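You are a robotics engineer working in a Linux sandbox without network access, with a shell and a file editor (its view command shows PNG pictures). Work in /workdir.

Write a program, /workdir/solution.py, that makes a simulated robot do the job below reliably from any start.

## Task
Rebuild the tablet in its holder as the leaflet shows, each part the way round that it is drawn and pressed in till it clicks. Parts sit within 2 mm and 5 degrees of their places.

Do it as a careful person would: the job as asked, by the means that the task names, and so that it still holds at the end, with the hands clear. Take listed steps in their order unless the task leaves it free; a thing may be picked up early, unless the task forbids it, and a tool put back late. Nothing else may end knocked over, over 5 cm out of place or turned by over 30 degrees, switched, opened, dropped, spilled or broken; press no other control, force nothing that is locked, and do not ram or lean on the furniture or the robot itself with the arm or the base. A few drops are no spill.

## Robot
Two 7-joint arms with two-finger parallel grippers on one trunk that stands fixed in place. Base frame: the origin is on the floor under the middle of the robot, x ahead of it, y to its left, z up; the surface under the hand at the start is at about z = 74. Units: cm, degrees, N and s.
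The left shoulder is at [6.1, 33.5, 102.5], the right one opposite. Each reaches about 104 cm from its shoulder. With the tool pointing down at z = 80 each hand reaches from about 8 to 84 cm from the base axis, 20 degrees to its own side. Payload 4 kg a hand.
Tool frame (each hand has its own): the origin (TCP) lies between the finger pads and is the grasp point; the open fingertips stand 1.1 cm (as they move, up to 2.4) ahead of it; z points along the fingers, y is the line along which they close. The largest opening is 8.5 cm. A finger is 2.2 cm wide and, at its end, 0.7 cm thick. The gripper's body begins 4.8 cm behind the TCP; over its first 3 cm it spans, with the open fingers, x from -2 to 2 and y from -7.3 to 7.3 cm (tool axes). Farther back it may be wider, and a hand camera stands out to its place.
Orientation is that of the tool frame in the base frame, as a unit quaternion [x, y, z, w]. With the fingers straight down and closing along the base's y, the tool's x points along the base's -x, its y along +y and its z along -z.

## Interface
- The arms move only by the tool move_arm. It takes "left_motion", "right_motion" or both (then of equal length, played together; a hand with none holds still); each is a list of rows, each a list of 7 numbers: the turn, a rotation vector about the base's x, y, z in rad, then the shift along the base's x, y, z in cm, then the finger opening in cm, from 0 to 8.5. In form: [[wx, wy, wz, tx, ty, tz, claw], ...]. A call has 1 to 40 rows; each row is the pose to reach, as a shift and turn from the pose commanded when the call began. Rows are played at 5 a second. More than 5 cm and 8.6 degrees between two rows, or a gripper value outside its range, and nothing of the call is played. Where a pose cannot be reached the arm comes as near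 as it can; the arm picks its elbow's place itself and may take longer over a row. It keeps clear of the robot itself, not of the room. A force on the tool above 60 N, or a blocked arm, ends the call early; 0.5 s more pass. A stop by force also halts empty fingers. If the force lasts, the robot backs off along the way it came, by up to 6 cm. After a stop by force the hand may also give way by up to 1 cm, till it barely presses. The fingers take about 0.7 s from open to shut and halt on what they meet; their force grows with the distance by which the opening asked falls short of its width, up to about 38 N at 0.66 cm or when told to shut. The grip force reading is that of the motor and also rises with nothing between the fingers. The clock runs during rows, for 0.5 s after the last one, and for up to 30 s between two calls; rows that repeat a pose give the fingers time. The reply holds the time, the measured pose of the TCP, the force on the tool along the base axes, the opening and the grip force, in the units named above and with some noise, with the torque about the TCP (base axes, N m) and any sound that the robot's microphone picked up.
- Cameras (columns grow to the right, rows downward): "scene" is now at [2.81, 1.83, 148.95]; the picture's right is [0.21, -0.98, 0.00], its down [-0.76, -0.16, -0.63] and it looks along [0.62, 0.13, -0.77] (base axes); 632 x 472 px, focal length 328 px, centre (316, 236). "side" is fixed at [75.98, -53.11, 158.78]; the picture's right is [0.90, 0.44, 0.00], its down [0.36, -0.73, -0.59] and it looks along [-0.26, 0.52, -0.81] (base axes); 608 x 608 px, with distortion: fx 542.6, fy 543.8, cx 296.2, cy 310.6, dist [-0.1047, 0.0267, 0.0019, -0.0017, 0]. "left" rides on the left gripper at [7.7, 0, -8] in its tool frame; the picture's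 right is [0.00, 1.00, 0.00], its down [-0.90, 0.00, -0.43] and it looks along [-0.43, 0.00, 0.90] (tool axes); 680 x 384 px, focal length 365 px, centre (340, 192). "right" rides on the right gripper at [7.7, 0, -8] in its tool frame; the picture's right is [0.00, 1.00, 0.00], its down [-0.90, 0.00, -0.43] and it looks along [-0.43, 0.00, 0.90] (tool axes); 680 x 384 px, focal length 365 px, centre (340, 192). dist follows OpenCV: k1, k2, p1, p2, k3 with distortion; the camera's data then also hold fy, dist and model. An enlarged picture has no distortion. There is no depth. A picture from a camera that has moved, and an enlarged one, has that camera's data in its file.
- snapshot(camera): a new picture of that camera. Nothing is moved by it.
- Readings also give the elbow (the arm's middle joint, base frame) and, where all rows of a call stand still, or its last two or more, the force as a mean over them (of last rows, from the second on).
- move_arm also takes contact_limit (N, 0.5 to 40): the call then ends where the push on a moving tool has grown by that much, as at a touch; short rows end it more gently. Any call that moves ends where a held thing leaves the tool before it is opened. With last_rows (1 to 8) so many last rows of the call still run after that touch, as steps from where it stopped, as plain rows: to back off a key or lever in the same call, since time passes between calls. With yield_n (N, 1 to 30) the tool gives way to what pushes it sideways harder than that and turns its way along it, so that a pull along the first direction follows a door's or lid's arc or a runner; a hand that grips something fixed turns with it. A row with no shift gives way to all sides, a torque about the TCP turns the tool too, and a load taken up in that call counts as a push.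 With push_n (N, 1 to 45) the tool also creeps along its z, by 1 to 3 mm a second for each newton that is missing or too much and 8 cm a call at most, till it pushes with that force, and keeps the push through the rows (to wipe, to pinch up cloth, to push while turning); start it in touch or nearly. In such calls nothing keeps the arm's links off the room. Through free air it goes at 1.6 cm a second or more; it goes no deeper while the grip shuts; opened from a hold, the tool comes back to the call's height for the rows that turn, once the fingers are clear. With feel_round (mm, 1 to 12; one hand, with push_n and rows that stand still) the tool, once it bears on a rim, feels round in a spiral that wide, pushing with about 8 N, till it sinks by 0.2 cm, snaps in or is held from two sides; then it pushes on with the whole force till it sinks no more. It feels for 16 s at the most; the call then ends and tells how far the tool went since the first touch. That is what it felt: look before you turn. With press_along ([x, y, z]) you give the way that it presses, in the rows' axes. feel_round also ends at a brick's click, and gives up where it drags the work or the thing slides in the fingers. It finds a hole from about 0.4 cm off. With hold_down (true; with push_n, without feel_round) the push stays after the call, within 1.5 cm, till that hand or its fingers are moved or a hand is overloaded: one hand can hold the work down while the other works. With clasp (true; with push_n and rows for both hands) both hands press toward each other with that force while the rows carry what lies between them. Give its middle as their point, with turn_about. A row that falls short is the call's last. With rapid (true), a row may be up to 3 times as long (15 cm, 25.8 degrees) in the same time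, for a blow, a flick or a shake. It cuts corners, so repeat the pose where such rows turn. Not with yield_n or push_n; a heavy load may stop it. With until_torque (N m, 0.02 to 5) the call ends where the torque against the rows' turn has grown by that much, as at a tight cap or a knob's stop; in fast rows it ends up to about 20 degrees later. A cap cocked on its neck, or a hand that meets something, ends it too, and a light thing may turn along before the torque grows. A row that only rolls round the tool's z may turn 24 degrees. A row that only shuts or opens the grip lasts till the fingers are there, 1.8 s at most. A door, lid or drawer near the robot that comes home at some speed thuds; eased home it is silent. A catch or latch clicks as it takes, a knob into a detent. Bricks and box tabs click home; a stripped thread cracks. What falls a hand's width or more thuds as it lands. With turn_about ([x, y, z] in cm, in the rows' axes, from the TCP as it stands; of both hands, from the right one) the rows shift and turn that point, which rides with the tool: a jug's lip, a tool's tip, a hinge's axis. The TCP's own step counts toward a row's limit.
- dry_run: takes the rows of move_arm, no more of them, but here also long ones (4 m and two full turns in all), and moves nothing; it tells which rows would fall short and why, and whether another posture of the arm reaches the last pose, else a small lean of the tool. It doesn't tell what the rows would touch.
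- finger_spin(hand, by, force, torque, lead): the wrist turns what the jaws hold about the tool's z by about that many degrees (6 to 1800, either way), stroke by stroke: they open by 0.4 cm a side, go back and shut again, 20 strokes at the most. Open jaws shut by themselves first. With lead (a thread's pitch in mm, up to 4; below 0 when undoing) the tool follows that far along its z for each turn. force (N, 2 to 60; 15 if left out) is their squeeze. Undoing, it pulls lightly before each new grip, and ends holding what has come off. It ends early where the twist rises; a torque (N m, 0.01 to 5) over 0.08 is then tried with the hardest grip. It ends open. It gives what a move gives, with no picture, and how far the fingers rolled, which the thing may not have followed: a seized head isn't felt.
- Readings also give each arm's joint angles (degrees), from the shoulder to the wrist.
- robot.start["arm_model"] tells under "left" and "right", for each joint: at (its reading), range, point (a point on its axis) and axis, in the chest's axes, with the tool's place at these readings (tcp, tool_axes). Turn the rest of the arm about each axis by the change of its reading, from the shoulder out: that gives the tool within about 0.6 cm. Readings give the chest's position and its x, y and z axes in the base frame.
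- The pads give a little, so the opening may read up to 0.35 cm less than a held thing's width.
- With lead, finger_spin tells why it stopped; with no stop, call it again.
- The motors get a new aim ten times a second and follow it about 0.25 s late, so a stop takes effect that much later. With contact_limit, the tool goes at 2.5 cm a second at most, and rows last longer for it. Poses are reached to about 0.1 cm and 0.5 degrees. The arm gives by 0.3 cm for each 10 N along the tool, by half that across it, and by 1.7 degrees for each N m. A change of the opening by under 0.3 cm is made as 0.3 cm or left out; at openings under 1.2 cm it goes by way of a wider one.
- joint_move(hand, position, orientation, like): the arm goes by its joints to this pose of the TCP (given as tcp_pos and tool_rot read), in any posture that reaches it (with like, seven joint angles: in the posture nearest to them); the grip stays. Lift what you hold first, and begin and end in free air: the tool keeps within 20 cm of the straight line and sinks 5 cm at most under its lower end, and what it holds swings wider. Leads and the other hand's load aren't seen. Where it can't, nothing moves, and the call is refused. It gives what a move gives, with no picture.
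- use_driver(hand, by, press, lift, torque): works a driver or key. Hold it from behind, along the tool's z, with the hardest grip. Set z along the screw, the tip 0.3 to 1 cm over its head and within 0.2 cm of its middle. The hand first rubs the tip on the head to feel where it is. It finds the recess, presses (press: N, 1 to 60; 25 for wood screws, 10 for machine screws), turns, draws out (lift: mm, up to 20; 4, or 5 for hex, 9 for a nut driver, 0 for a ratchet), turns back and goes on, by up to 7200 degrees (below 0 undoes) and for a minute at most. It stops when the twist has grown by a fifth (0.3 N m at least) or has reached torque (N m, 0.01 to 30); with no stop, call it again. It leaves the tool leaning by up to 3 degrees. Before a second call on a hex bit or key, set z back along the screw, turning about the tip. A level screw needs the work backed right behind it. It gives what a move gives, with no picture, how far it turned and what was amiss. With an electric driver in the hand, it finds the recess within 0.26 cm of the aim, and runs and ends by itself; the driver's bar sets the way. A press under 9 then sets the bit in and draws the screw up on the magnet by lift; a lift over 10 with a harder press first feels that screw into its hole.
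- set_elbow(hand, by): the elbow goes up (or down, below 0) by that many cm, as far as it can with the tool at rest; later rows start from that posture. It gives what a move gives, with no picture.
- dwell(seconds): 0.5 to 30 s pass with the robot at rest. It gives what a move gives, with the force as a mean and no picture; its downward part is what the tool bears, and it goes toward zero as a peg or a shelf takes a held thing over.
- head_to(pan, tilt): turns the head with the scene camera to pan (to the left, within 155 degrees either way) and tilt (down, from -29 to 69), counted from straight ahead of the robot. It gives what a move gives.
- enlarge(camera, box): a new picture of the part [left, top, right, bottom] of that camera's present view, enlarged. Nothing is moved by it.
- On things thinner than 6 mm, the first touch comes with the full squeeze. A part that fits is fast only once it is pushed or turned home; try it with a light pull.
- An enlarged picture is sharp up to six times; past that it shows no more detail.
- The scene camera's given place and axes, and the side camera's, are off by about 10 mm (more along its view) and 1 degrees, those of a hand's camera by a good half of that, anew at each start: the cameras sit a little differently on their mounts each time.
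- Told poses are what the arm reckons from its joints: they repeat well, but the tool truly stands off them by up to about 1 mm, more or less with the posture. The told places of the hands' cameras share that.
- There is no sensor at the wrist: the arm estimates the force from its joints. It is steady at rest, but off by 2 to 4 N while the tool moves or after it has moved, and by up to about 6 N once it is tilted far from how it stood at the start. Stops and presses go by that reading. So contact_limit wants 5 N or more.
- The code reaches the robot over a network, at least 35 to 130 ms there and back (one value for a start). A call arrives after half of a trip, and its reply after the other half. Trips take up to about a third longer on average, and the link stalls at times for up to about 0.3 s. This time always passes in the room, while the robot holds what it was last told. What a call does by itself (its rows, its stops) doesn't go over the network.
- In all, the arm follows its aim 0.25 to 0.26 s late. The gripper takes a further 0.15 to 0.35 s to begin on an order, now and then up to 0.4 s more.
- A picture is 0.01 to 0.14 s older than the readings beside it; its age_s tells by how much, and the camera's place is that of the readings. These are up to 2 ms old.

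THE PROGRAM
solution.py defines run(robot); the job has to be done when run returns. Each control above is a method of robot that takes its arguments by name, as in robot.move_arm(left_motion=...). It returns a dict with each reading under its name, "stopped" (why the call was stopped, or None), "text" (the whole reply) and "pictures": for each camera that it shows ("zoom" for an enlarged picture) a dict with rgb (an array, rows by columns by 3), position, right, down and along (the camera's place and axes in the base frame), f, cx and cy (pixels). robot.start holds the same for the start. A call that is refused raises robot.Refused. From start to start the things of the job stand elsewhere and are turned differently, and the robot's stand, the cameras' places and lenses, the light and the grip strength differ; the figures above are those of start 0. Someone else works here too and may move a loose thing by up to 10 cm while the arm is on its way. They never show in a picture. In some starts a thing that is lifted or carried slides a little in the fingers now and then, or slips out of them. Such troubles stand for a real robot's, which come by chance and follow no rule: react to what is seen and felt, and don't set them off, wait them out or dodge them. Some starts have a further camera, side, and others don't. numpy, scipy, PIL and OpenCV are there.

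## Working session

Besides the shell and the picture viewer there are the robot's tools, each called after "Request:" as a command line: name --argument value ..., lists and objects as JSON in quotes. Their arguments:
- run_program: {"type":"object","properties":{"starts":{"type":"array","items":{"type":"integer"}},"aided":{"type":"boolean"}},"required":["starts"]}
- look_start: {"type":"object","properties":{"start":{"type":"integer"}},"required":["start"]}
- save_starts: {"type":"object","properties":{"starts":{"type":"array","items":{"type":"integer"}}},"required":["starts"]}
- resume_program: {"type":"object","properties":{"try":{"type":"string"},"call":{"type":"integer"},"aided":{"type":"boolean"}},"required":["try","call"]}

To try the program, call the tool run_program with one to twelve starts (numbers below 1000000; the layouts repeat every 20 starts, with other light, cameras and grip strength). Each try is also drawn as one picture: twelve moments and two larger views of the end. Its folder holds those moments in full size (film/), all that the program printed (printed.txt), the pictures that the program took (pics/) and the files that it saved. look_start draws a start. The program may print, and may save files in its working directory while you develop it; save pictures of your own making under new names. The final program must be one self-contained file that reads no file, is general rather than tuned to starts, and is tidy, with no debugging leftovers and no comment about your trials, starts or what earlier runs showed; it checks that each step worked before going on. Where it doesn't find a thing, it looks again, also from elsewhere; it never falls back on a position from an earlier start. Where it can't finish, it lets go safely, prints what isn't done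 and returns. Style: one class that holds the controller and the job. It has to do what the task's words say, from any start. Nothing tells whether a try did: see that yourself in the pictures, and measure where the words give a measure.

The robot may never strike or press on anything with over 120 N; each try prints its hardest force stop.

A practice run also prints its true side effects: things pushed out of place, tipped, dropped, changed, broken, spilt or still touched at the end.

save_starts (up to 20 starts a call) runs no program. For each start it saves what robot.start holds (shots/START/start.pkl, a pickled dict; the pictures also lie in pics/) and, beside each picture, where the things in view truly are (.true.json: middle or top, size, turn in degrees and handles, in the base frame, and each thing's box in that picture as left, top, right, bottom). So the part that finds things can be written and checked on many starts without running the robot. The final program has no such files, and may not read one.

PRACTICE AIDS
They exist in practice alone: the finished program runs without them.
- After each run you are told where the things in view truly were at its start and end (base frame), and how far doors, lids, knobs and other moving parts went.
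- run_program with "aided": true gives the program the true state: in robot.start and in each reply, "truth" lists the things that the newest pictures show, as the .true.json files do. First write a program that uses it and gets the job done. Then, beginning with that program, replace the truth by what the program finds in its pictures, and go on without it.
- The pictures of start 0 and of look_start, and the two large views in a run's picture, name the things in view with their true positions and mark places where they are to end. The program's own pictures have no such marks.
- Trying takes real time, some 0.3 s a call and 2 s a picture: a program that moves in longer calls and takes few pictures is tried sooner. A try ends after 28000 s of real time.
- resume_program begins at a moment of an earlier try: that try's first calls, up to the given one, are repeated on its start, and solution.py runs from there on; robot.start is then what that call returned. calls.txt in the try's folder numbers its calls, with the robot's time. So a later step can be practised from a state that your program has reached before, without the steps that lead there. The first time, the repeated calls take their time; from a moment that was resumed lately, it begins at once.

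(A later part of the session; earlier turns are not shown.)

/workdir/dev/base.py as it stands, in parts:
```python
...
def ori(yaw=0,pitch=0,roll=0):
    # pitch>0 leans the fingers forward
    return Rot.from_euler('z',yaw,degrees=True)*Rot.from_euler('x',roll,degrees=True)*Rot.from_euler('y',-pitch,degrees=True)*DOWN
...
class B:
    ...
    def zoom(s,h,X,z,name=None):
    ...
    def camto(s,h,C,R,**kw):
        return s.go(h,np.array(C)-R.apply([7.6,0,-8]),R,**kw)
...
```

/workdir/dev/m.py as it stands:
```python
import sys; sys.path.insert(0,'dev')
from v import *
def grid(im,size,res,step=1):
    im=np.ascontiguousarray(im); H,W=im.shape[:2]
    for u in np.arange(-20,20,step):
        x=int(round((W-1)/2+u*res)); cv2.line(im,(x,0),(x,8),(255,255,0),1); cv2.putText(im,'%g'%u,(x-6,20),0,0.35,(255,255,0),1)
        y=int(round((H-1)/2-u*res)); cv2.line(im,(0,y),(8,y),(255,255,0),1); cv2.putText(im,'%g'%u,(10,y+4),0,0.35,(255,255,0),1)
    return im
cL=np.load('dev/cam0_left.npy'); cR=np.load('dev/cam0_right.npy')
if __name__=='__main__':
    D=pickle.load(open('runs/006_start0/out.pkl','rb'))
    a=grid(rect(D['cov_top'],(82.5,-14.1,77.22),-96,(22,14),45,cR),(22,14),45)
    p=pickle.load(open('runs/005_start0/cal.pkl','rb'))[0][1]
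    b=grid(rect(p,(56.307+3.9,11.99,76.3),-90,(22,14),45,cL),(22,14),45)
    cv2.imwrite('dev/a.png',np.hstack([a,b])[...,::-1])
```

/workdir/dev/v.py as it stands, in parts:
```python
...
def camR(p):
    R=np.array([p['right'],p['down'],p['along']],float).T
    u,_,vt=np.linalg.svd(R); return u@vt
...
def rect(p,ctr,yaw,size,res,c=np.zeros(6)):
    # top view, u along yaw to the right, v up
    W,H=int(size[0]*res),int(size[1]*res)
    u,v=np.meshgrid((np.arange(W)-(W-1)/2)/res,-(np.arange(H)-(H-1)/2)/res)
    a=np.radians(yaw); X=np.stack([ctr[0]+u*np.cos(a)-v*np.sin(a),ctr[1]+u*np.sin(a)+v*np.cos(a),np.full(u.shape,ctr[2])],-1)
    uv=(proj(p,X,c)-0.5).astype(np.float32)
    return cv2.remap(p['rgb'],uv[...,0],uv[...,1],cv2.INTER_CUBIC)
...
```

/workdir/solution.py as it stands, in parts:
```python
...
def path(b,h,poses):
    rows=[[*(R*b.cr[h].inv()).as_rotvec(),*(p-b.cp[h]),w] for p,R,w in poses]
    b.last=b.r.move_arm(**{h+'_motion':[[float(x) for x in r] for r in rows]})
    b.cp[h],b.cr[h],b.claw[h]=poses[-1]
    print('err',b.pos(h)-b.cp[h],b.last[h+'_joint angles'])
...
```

View /workdir/dev/a.png

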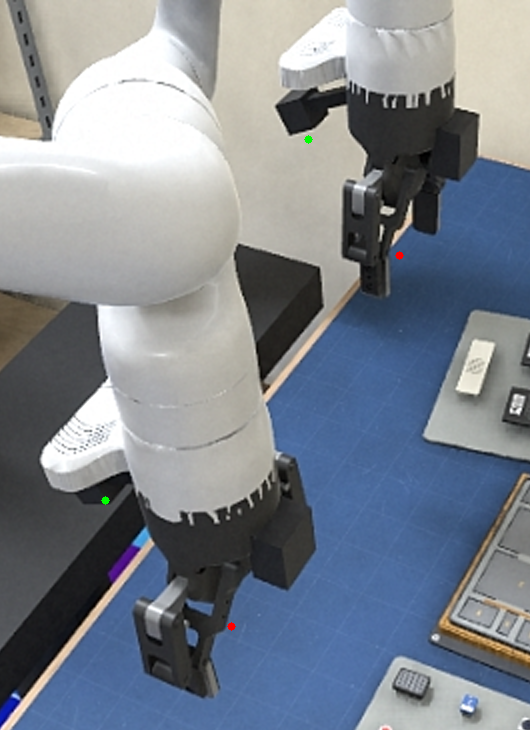

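View /workdir/dev/b.png

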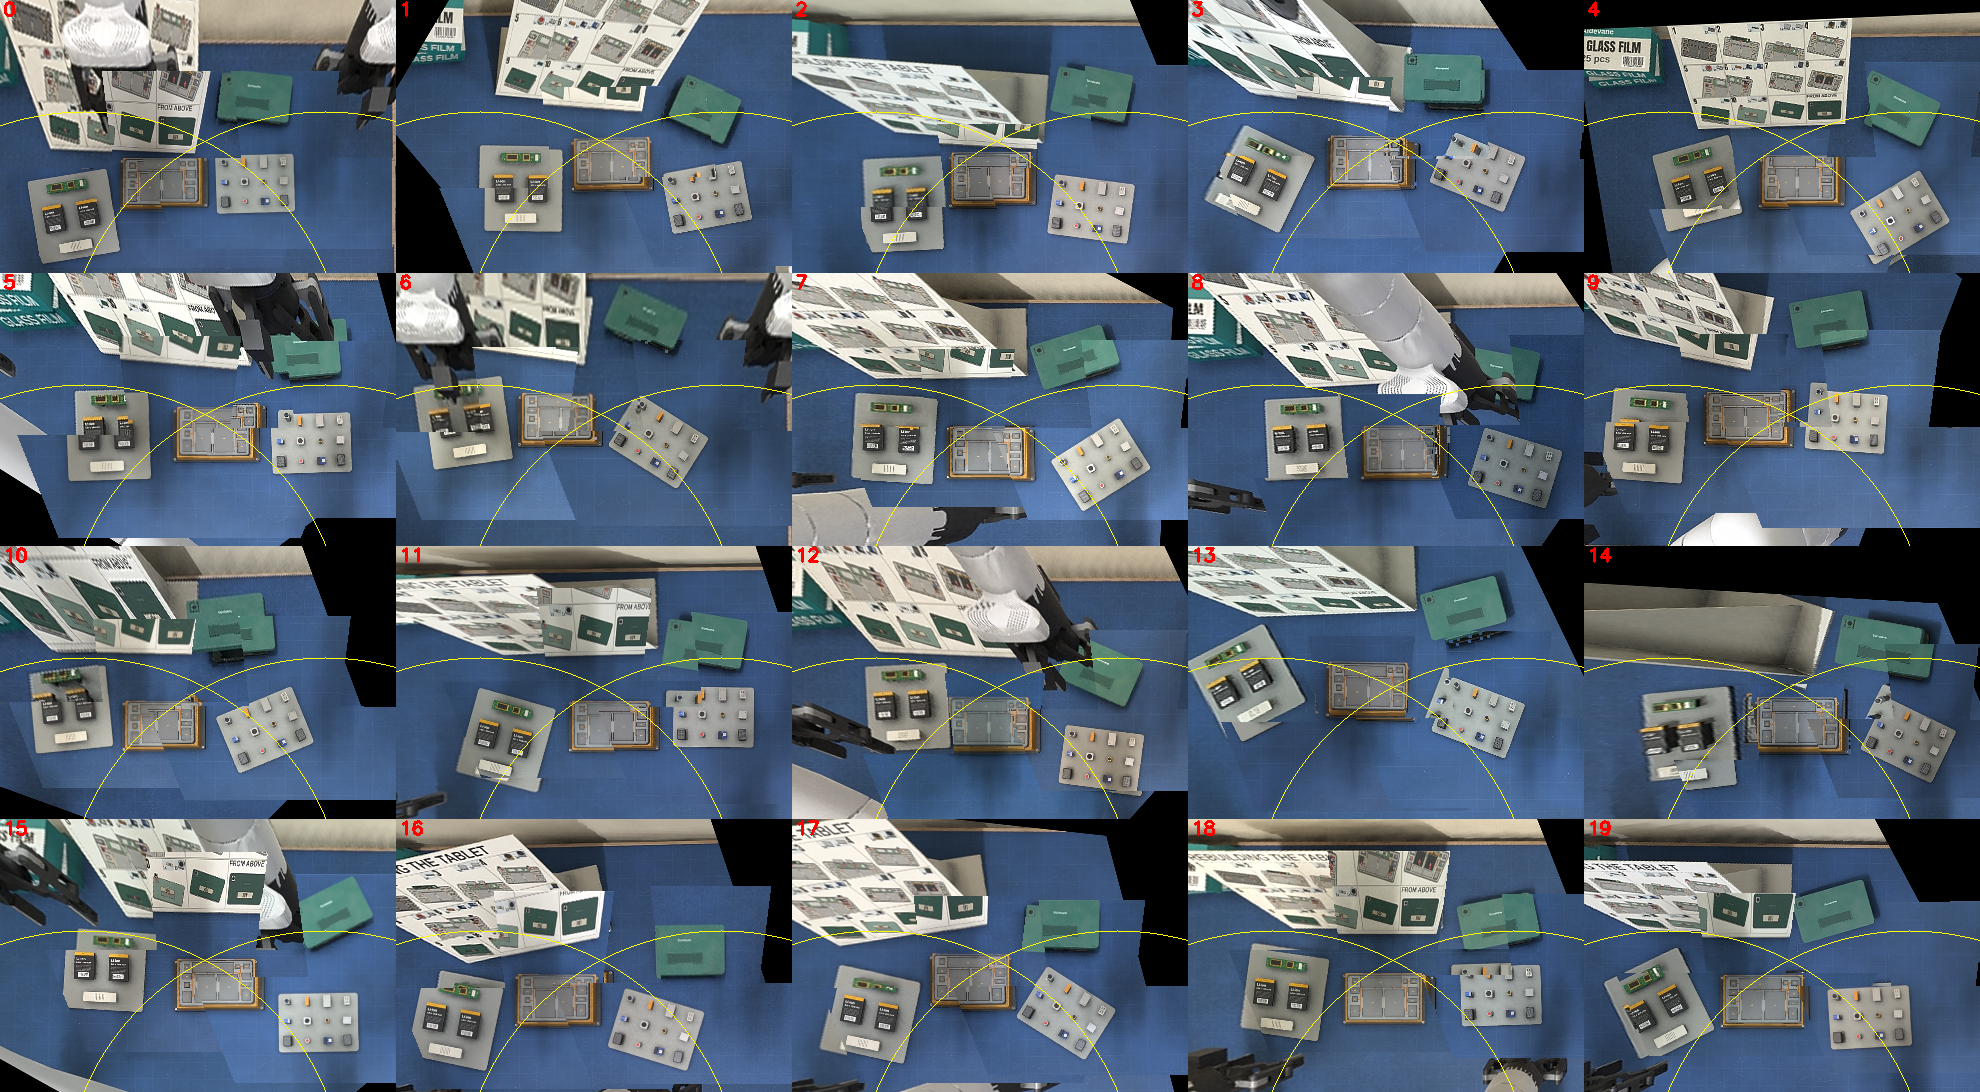

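```bash
cd /workdir && python3 - <<'E'
import sys; sys.path.insert(0,'dev')
from v import *
np.set_printoptions(precision=1,suppress=True,linewidth=200)
d=pickle.load(open('shots/0/start.pkl','rb'))
def ray(p,uv):
    K=np.array([[p['f'],0,p['cx']],[0,p.get('fy',p['f']),p['cy']],[0,0,1]])
    n=cv2.undistortPoints(np.array([[uv]],float),K,np.array(p.get('dist',[0,0,0,0,0.])))[0,0]
    return np.array(p['position']),camR(p)@np.r_[n,1]
def tri(a,b):
    A=np.zeros((3,3));B=np.zeros(3)
    for o,r in(a,b):
        r=r/np.linalg.norm(r);M=np.eye(3)-np.outer(r,r);A+=M;B+=M@o
    return np.linalg.solve(A,B)
S=d['pictures']['side'];C=d['pictures']['scene']
print('foot R',tri(ray(S,(404,339)),ray(C,(366,227))),'top R',tri(ray(S,(549,243)),ray(C,(381,123))),'foot L',tri(ray(S,(454,208)),ray(C,(233,206))),'top L',tri(ray(S,(583,128)),ray(C,(236,107))))
P=dict(lcam=(-8,4.4,'u'),scam=(6,4.5,'uv'),motor=(-8,-.5,'uv'),reader=(-8,1.9,'v'),ant=(8,-.9,'v'),chg=(8.2,1.6,'v'),hp=(8.4,4.5,'uv'),spL=(-8,-3.8,'u'),board=(-.8,4.2,'v'),wsh=(-3.4,4.2,'uv'),ssh=(.6,4.2,'uv'),batR=(3.1,-1.5,'u'))
def need(X,h,ax):
    sh=np.array([6.1,33.5*h,102.5])
    for t in range(0,60):
        for sg in(1,-1):
            s,c=np.sin(np.radians(t))*sg,np.cos(np.radians(t))
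            z=np.array([s,0,-c]) if ax=='u' else np.array([0,s,-c])
            if np.linalg.norm(X-33.4*z-sh)<=72.3: return t
    return 99
for T in((60,12),(64,0),(68,12),(70,8),(70,0)):
    print(T)
    for n,(u,v,axs) in P.items():
        X=np.array([T[0]+v,T[1]-u,76.2])
        print('  %s'%n,' '.join('%s%s%d'%('RL'[h>0],ax,need(X,h,ax)) for h in(-1,1) for ax in 'uv'),end=' |')
    print()
E
```

```text
foot R [69.2  1.9 76.1] top R [ 83.2   3.6 104.2] foot L [68.4 42.7 75. ] top L [86.1 44.3 99.9]
(60, 12)
  lcam Ru18 Rv20 Lu0 Lv0 |  scam Ru0 Rv0 Lu0 Lv0 |  motor Ru10 Rv9 Lu0 Lv0 |  reader Ru14 Rv14 Lu0 Lv0 |  ant Ru0 Rv0 Lu0 Lv0 |  chg Ru0 Rv0 Lu0 Lv0 |  hp Ru0 Rv0 Lu0 Lv0 |  spL Ru4 Rv4 Lu0 Lv0 |  board Ru6 Rv7 Lu0 Lv0 |  wsh Ru10 Rv11 Lu0 Lv0 |  ssh Ru4 Rv5 Lu0 Lv0 |  batR Ru0 Rv0 Lu0 Lv0 |
(64, 0)
  lcam Ru7 Rv10 Lu0 Lv0 |  scam Ru0 Rv0 Lu4 Lv7 |  motor Ru0 Rv0 Lu0 Lv0 |  reader Ru2 Rv3 Lu0 Lv0 |  ant Ru0 Rv0 Lu0 Lv0 |  chg Ru0 Rv0 Lu2 Lv3 |  hp Ru0 Rv0 Lu7 Lv11 |  spL Ru0 Rv0 Lu0 Lv0 |  board Ru0 Rv0 Lu0 Lv0 |  wsh Ru1 Rv1 Lu0 Lv0 |  ssh Ru0 Rv0 Lu0 Lv0 |  batR Ru0 Rv0 Lu0 Lv0 |
(68, 12)
  lcam Ru33 Rv49 Lu0 Lv0 |  scam Ru11 Rv20 Lu0 Lv0 |  motor Ru23 Rv28 Lu0 Lv0 |  reader Ru28 Rv36 Lu0 Lv0 |  ant Ru0 Rv0 Lu0 Lv0 |  chg Ru4 Rv6 Lu0 Lv0 |  hp Ru9 Rv16 Lu2 Lv4 |  spL Ru18 Rv19 Lu0 Lv0 |  board Ru19 Rv31 Lu0 Lv0 |  wsh Ru23 Rv36 Lu0 Lv0 |  ssh Ru17 Rv29 Lu0 Lv0 |  batR Ru4 Rv6 Lu0 Lv0 |
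(70, 8)
  lcam Ru29 Rv53 Lu0 Lv0 |  scam Ru10 Rv23 Lu7 Lv16 |  motor Ru20 Rv27 Lu0 Lv0 |  reader Ru24 Rv36 Lu0 Lv0 |  ant Ru0 Rv0 Lu0 Lv0 |  chg Ru3 Rv6 Lu4 Lv7 |  hp Ru8 Rv19 Lu9 Lv20 |  spL Ru14 Rv17 Lu0 Lv0 |  board Ru17 Rv33 Lu1 Lv3 |  wsh Ru21 Rv39 Lu0 Lv0 |  ssh Ru16 Rv31 Lu2 Lv5 |  batR Ru3 Rv5 Lu0 Lv0 |
(70, 0)
  lcam Ru17 Rv33 Lu2 Lv5 |  scam Ru4 Rv9 Lu15 Lv30 |  motor Ru8 Rv13 Lu0 Lv0 |  reader Ru12 Rv21 Lu0 Lv0 |  ant Ru0 Rv0 Lu8 Lv12 |  chg Ru0 Rv0 Lu12 Lv21 |  hp Ru2 Rv5 Lu17 Lv34 |  spL Ru3 Rv4 Lu0 Lv0 |  board Ru9 Rv19 Lu7 Lv16 |  wsh Ru11 Rv23 Lu5 Lv12 |  ssh Ru8 Rv17 Lu9 Lv19 |  batR Ru0 Rv0 Lu1 Lv2 |
```

```bash
cd /workdir && python3 - <<'E'
import sys; sys.path.insert(0,'dev')
from v import *
for r in('003','004'):
    import glob
    for f in sorted(glob.glob(f'runs/{r}_start0/*.pkl')):
        D=pickle.load(open(f,'rb'))
        print(f,type(D),{k:(v.shape if hasattr(v,'shape') and v.ndim>1 else np.round(v,2)) for k,v in D.items()} if isinstance(D,dict) else len(D))
E
ls runs/012_start0 runs/012_start0/pics | head -30; cat runs/012_start0/pics/$(ls runs/012_start0/pics | grep json | tail -1)
```

```text
runs/003_start0/big.pkl <class 'dict'> {'position': array([46.63, 37.82, 98.56]), 'right': array([ 0.,  1., -0.]), 'down': array([ 1., -0.,  0.]), 'along': array([ 0., -0., -1.]), 'f': np.float64(1094.2), 'cx': np.float64(1019.9), 'cy': np.float64(575.9), 'age_s': np.float64(0.09), 'rgb': (1152, 2040, 3)}
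runs/003_start0/cover.pkl <class 'dict'> {'position': array([ 62.84, -14.  ,  99.49]), 'right': array([ 0.01,  1.  , -0.  ]), 'down': array([ 0.97, -0.01,  0.25]), 'along': array([ 0.25, -0.  , -0.97]), 'f': np.float64(729.6), 'cx': np.float64(680.0), 'cy': np.float64(384.0), 'age_s': np.float64(0.09), 'rgb': (768, 1360, 3)}
runs/003_start0/leaflet.pkl <class 'dict'> {'position': array([ 48.98,  11.99, 106.25]), 'right': array([0., 1., 0.]), 'down': array([ 0.34, -0.  ,  0.94]), 'along': array([ 0.94, -0.  , -0.34]), 'f': np.float64(2188.7), 'cx': np.float64(1020.1), 'cy': np.float64(1152.0), 'age_s': np.float64(0.08), 'rgb': (1536, 2040, 3)}
runs/003_start0/small.pkl <class 'dict'> {'position': array([ 53.51, -13.96,  98.4 ]), 'right': array([0., 1., 0.]), 'down': array([ 1., -0.,  0.]), 'along': array([ 0.,  0., -1.]), 'f': np.float64(1094.2), 'cx': np.float64(1019.9), 'cy': np.float64(575.9), 'age_s': np.float64(0.08), 'rgb': (1152, 2040, 3)}
runs/003_start0/tablet.pkl <class 'dict'> {'position': array([52.58, 12.99, 98.46]), 'right': array([ 0.,  1., -0.]), 'down': array([ 1., -0.,  0.]), 'along': array([ 0., -0., -1.]), 'f': np.float64(1094.2), 'cx': np.float64(1019.9), 'cy': np.float64(575.9), 'age_s': np.float64(0.07), 'rgb': (1152, 2040, 3)}
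runs/004_start0/big.pkl <class 'dict'> {'position': array([ 51.32,  37.83, 109.54]), 'right': array([-0.,  1.,  0.]), 'down': array([1.  , 0.  , 0.01]), 'along': array([ 0.01,  0.  , -1.  ]), 'f': np.float64(1459.2), 'cx': np.float64(680.0), 'cy': np.float64(768.0), 'age_s': np.float64(0.09), 'rgb': (1152, 1360, 3)}
runs/004_start0/leaflet.pkl <class 'dict'> {'position': array([ 49.05,  26.02, 107.15]), 'right': array([ 0.,  1., -0.]), 'down': array([0.41, 0.  , 0.91]), 'along': array([ 0.91, -0.  , -0.41]), 'f': np.float64(2188.7), 'cx': np.float64(690.1), 'cy': np.float64(1152.0), 'age_s': np.float64(0.07), 'rgb': (1536, 1360, 3)}
runs/004_start0/small.pkl <class 'dict'> {'position': array([ 57.39, -14.54, 103.14]), 'right': array([-0.,  1., -0.]), 'down': array([1.  , 0.  , 0.04]), 'along': array([ 0.04, -0.  , -1.  ]), 'f': np.float64(2188.7), 'cx': np.float64(1020.1), 'cy': np.float64(1152.0), 'age_s': np.float64(0.08), 'rgb': (1536, 2040, 3)}
runs/004_start0/small_side.pkl <class 'dict'> {'position': array([ 33.29, -14.54,  85.54]), 'right': array([0., 1., 0.]), 'down': array([ 0.46, -0.  ,  0.89]), 'along': array([ 0.89, -0.  , -0.46]), 'f': np.float64(1094.2), 'cx': np.float64(1019.9), 'cy': np.float64(575.9), 'age_s': np.float64(0.07), 'rgb': (768, 2040, 3)}
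runs/004_start0/tablet.pkl <class 'dict'> {'position': array([ 57.26,  12.39, 101.6 ]), 'right': array([-0.,  1.,  0.]), 'down': array([1.  , 0.  , 0.01]), 'along': array([ 0.01,  0.  , -1.  ]), 'f': np.float64(2188.7), 'cx': np.float64(1020.1), 'cy': np.float64(1152.0), 'age_s': np.float64(0.09), 'rgb': (1536, 2040, 3)}
runs/012_start0:
calls.txt
film
film.png
out.pkl
pics
printed.txt
solution.py

runs/012_start0/pics:
000_left.json
000_left.png
000_right.json
000_right.png
000_scene.json
000_scene.png
000_side.json
000_side.png
006_zoom.json
006_zoom.png
011_zoom.json
011_zoom.png
019_zoom.json
019_zoom.png
022_zoom.json
022_zoom.png
024_zoom.json
024_zoom.png
026_zoom.json
026_zoom.png
{"position": [57.2, 27.49, 94.94], "right": [0.8173, 0.5761, 0.0057], "down": [0.4543, -0.6505, 0.6087], "along": [0.3543, -0.4949, -0.7934], "f": 2188.7, "cx": -29.3, "cy": 741.0, "age_s": 0.071}
```

```bash
cd /workdir && cat dev/base.py > solution.py && cat >> solution.py <<'E'
import json
P={'board':(59,38.5,75.8,'left',1.3),'bat':(51.3,32.3,76,'left',1.4),'plate':(42.7,35.0,75.9,'left',1.6),
'lcam':(65,-5.4,76.1),'scam':(59.6,-16.7,76),'reader':(65.4,-22.2,75.9),'motor':(53.9,-11.3,75.9),'hp':(59.4,-5.5,76),'chg':(54,-16.9,75.8),'ant':(65.1,-11,75.9),'spk':(53.8,-5.7,76.1),'wsh':(65.2,-16.6,75.9),'ssh':(59.8,-22.3,75.9),'win':(59.5,-11.1,75.9)}
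def run(robot):
    b=B(robot)
    for n,p in P.items():
        X=np.array(p[:3]); h,z=p[3:] if len(p)>3 else ('right',4.2)
        b.camto(h,X+[0,0,17],ori(0,-14),hold=1); b.zoom(h,X,z,n+'_top')
        if n=='board':
            for k,dy in enumerate((3.5,0,-3.5)): b.zoom(h,X+[-0.17*dy,dy,0],3.5,'board_z%d'%k)
        b.camto(h,X+[-13,0,12],ori(0,15),hold=1); b.zoom(h,X,z*1.2,n+'_obl')
        if n=='board':
            for k,dy in enumerate((3.5,0,-3.5)): b.zoom(h,X+[-0.17*dy,dy,0],4,'board_o%d'%k)
E
echo ok
```

```text
ok
```

Request:
run_program --starts '[0]' --aided true

```text
start 0: the program ran to its end; ended at 65 s after 62 calls; force stops 0; side effects: none; picture: runs/013_start0/film.png
truly, at the start (base frame, cm): main board middle [59.0, 38.5, 75.7], turned -80.0 degrees; large camera middle [65.0, -5.4, 75.8], turned -91.0 degrees; small camera middle [59.6, -16.7, 75.8], turned -92.0 degrees; card reader middle [65.4, -22.2, 75.7], turned 5.0 degrees; vibration motor middle [53.9, -11.3, 75.7], turned -87.0 degrees; headphone socket middle [59.4, -5.5, 75.8], turned -86.0 degrees; charging board middle [54.0, -16.9, 75.7], turned -87.0 degrees; antenna module middle [65.1, -11.0, 75.7], turned 1.0 degrees; loudspeaker middle [53.8, -5.7, 75.8], turned -88.0 degrees; loudspeaker middle [54.2, -22.5, 75.8], turned -85.0 degrees; tablet battery middle [49.7, 41.8, 75.7], turned -79.0 degrees; tablet battery middle [51.3, 32.3, 75.7], turned -79.0 degrees; wide shield middle [65.2, -16.6, 75.7], turned 2.0 degrees; small shield middle [59.8, -22.3, 75.7], turned -92.0 degrees; back cover middle [82.5, -14.1, 77.0], turned -96.0 degrees; camera window middle [59.5, -11.1, 75.7], turned -91.0 degrees
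truly, at the end (base frame, cm): main board middle [59.0, 38.5, 75.7], turned -80.0 degrees; large camera middle [65.0, -5.4, 75.8], turned -91.0 degrees; small camera middle [59.6, -16.7, 75.8], turned -92.0 degrees; card reader middle [65.4, -22.2, 75.7], turned 5.0 degrees; vibration motor middle [53.9, -11.3, 75.7], turned -87.0 degrees; headphone socket middle [59.4, -5.5, 75.8], turned -86.0 degrees; charging board middle [54.0, -16.9, 75.7], turned -87.0 degrees; antenna module middle [65.1, -11.0, 75.7], turned 1.0 degrees; loudspeaker middle [53.8, -5.7, 75.8], turned -88.0 degrees; loudspeaker middle [54.2, -22.5, 75.8], turned -85.0 degrees; tablet battery middle [49.7, 41.8, 75.7], turned -79.0 degrees; tablet battery middle [51.3, 32.3, 75.7], turned -79.0 degrees; wide shield middle [65.2, -16.6, 75.7], turned 2.0 degrees; small shield middle [59.8, -22.3, 75.7], turned -92.0 degrees; back cover middle [82.5, -14.1, 77.0], turned -96.0 degrees; camera window middle [59.5, -11.1, 75.7], turned -91.0 degrees
resync [-3.199 -2.47   2.831]
resync [-0.379  0.14  -0.049]
resync [-1.649 -0.48  -0.089]
resync [-0.899  0.42  -0.039]
```

```bash
cd /workdir && cat > dev/meas.py <<'E'
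import sys; sys.path.insert(0,'dev')
from m import *
D=pickle.load(open('runs/013_start0/out.pkl','rb'))
P={'lcam':(65,-5.4,76.1,-91),'scam':(59.6,-16.7,76,-92),'reader':(65.4,-22.2,75.9,5),'motor':(53.9,-11.3,75.9,-87),'hp':(59.4,-5.5,76.05,-86),'chg':(54,-16.9,75.65,-87),'ant':(65.1,-11,75.9,1),'spk':(53.8,-5.7,76.1,-88),'wsh':(65.2,-16.6,75.9,2),'ssh':(59.8,-22.3,75.9,-92),'win':(59.5,-11.1,75.9,-91)}
def g2(im,res):
    im=np.ascontiguousarray(im);H,W=im.shape[:2]
    for u in np.arange(-6,6,0.1):
        L=9 if abs(u*2-round(u*2))<.01 else 4
        x=int(round((W-1)/2+u*res)); y=int(round((H-1)/2-u*res)); cv2.line(im,(x,0),(x,L),(255,255,0),1); cv2.line(im,(0,y),(L,y),(255,255,0),1)
        if L==9: cv2.putText(im,'%.1f'%u,(x-10,20),0,0.3,(255,255,0),1); cv2.putText(im,'%.1f'%u,(10,y+4),0,0.3,(255,255,0),1)
    return im
if __name__=='__main__':
    ims=[g2(rect(D[n+'_top'],p[:3],p[3],(4,3.6),100,cR),100) for n,p in P.items()]; ims.append(ims[0]*0)
    cv2.imwrite('dev/a.png',np.vstack([np.hstack(ims[i:i+4]) for i in range(0,12,4)])[...,::-1])
E
python3 dev/meas.py; cp dev/a.png dev/b.png; python3 - <<'E'
import pickle,cv2,numpy as np
D=pickle.load(open('/workdir/runs/013_start0/out.pkl','rb'))
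ims=[D[n+'_obl']['rgb'][::-1,::-1][20:364,130:550] for n in 'lcam scam reader motor hp chg ant spk wsh ssh win plate'.split()]
cv2.imwrite('/workdir/dev/a.png',np.vstack([np.hstack(ims[i:i+4]) for i in range(0,12,4)])[...,::-1])
E
```

```text
(no output)
```

View /workdir/dev/b.png

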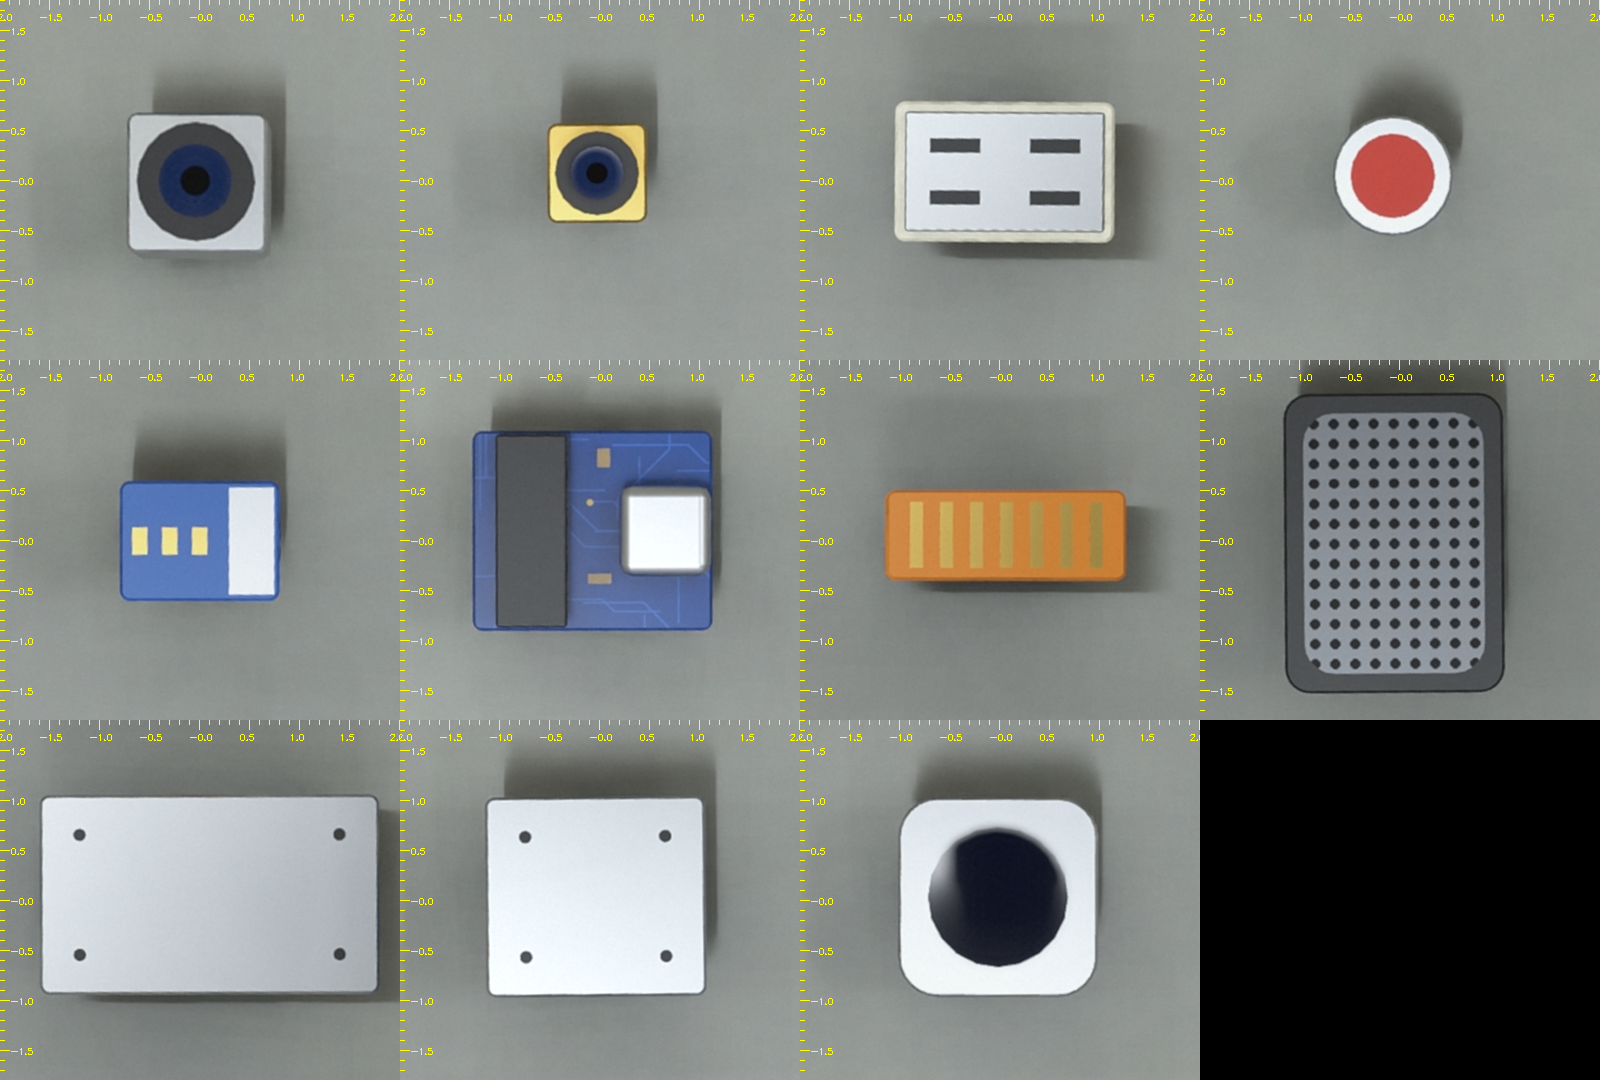

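View /workdir/dev/a.png

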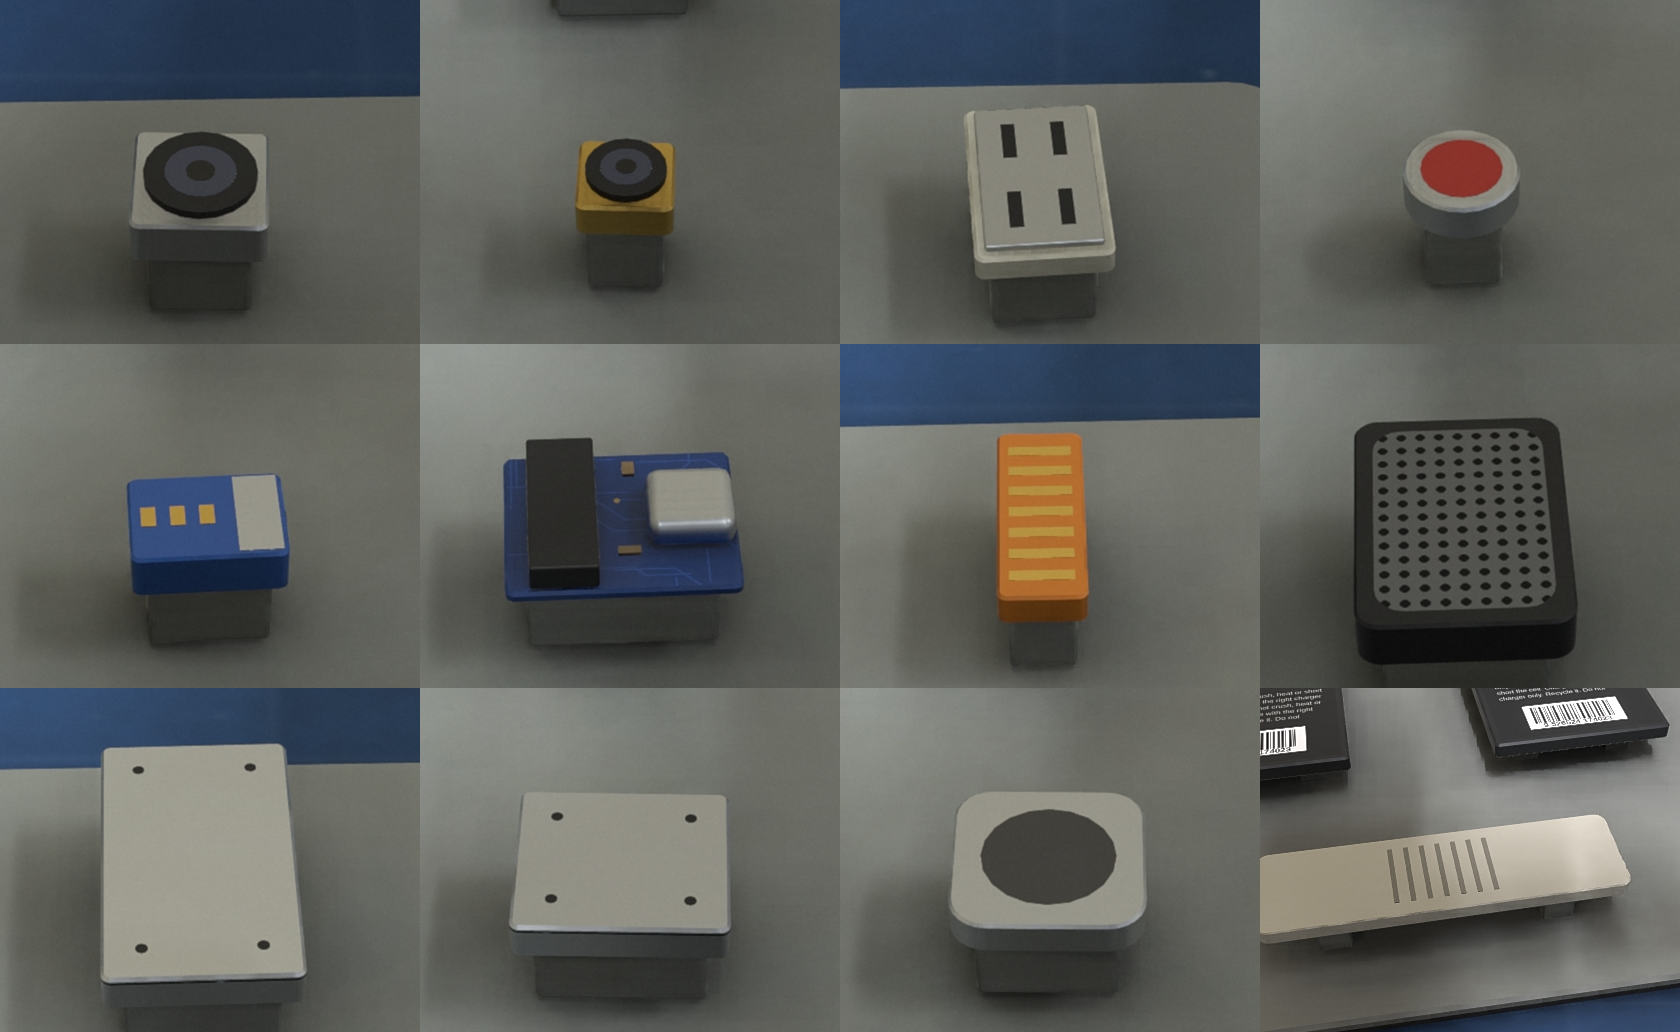

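```bash
cd /workdir && python3 - <<'E'
import sys; sys.path.insert(0,'dev')
from meas import *
a=g2(rect(D['board_top'],(59,38.5,75.65),-80,(12,3.2),100,cL),100)
b=g2(rect(D['plate_top'],(42.7,35.0,75.9),-80,(12,4),100,cL),100)
c=g2(rect(D['bat_top'],(51.3,32.3,76),-79,(6.4,8.4),100,cL),100)
o=np.hstack([D['board_o%d'%k]['rgb'][::-1,::-1] for k in range(3)])
o=cv2.resize(o,(1840,346))
top=np.hstack([np.vstack([a,b,np.zeros((120,1200,3),np.uint8)]),c])
cv2.imwrite('dev/a.png',np.vstack([top,o])[...,::-1])
E
```

```text
(no output)
```

View /workdir/dev/a.png

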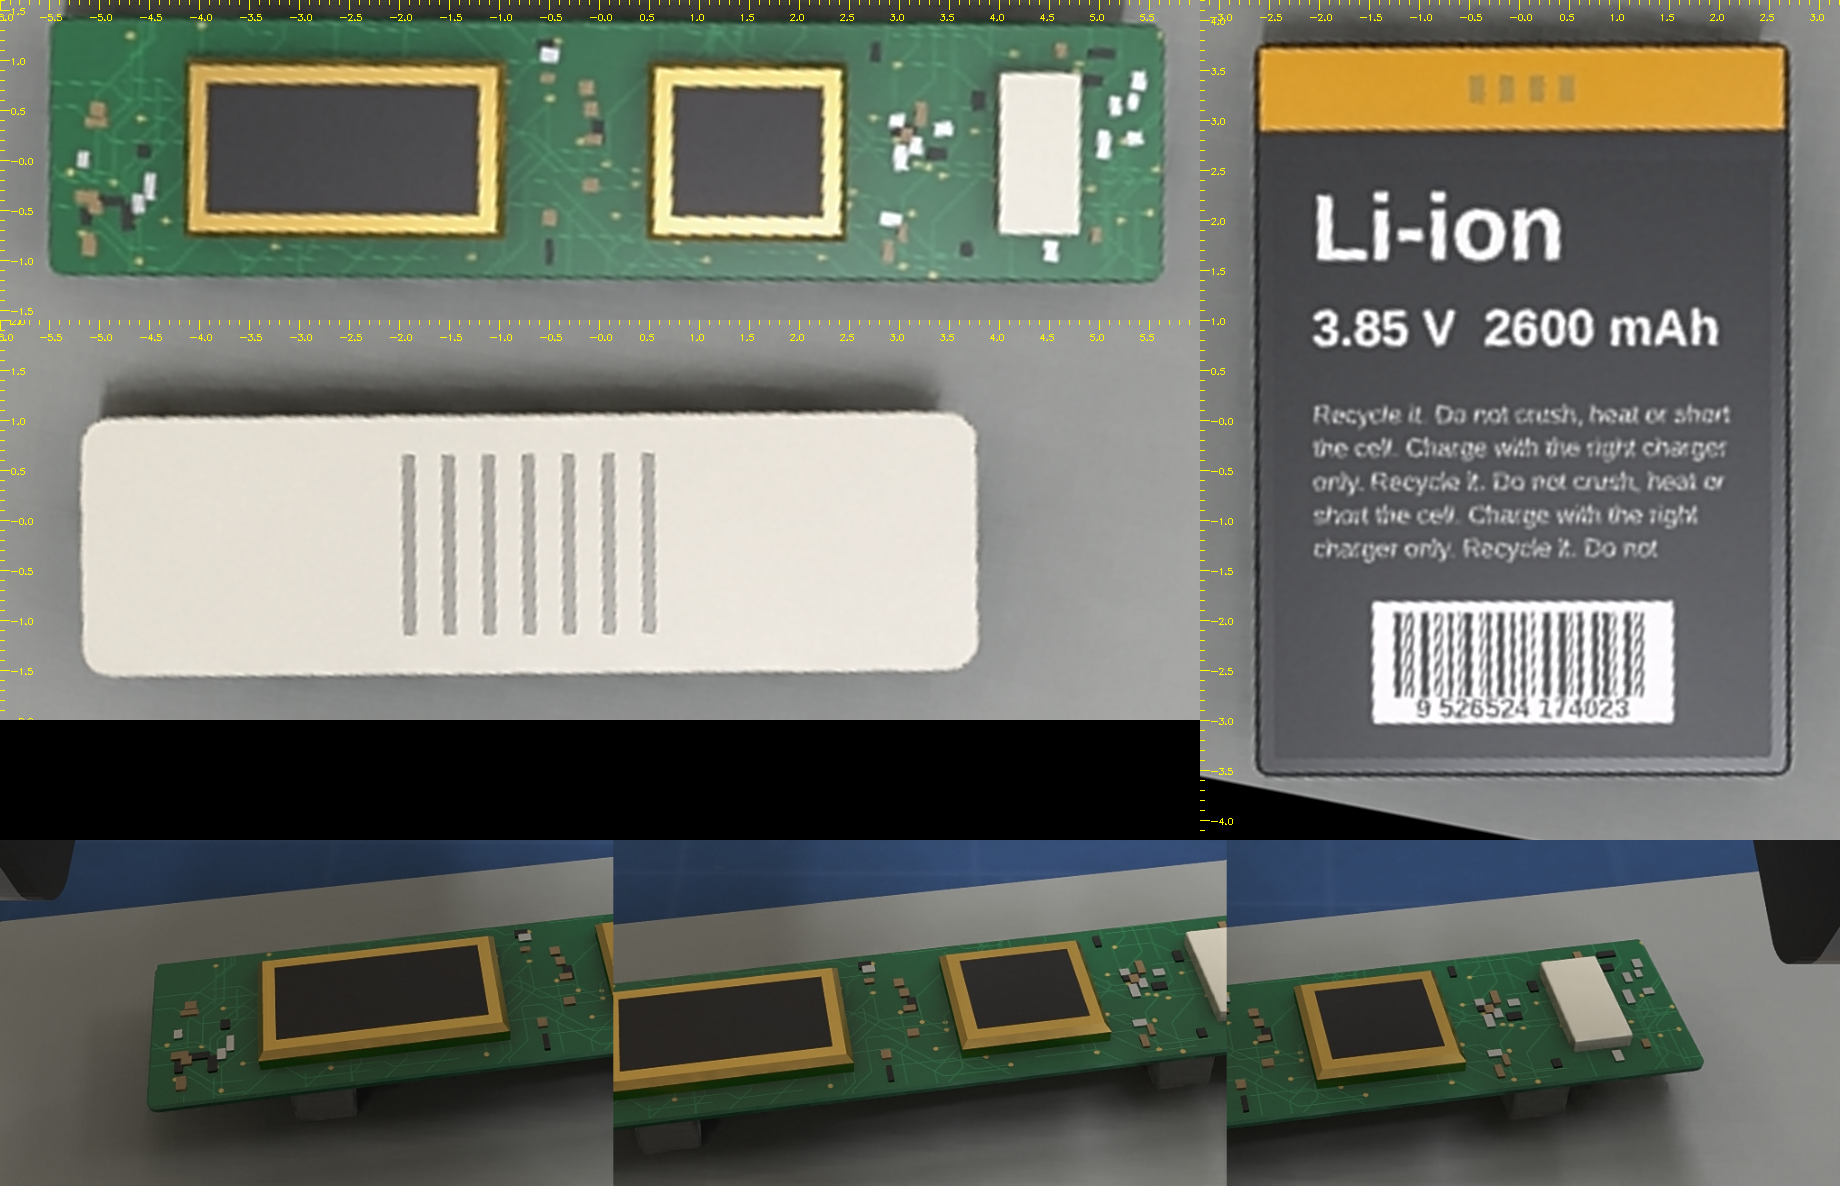

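```bash
cd /workdir && python3 - <<'E'
import sys; sys.path.insert(0,'dev')
from meas import *
def g3(im,res):
    im=np.ascontiguousarray(im);H,W=im.shape[:2]
    for u in np.arange(-12,12,0.5):
        L=9 if abs(u-round(u))<.01 else 4
        x=int(round((W-1)/2+u*res)); y=int(round((H-1)/2-u*res)); cv2.line(im,(x,0),(x,L),(255,255,0),1); cv2.line(im,(0,y),(L,y),(255,255,0),1)
        if L==9: cv2.putText(im,'%d'%u,(x-6,20),0,0.35,(255,255,0),1); cv2.putText(im,'%d'%u,(10,y+4),0,0.35,(255,255,0),1)
    return im
p=pickle.load(open('runs/004_start0/tablet.pkl','rb'))
a=rect(p,(60.08,12.0,75.93),-90,(24,16),70,cL)
q=pickle.load(open('runs/005_start0/cal.pkl','rb'))[0][1]
b=rect(q,(60.08,12.0,75.93),-90,(24,16),70,cL)
m=cv2.erode((a.min(2)>0).astype(np.uint8),np.ones((5,5)))>0; b[m]=a[m]
cv2.imwrite('dev/a.png',g3(b,70)[...,::-1])
D=pickle.load(open('runs/006_start0/out.pkl','rb')); print(list(D))
cv2.imwrite('dev/b.png',g3(rect(D['cov_top'],(82.5,-14.1,77.25),-96,(23,15),50,cR),50)[...,::-1])
E
```

```text
['corner', 'gap', 'corner_low', 'gap_low', 'board_low', 'plate_low', 'cov_rim', 'cov_front', 'cov_under', 'cov_under2', 'cov_top']
```

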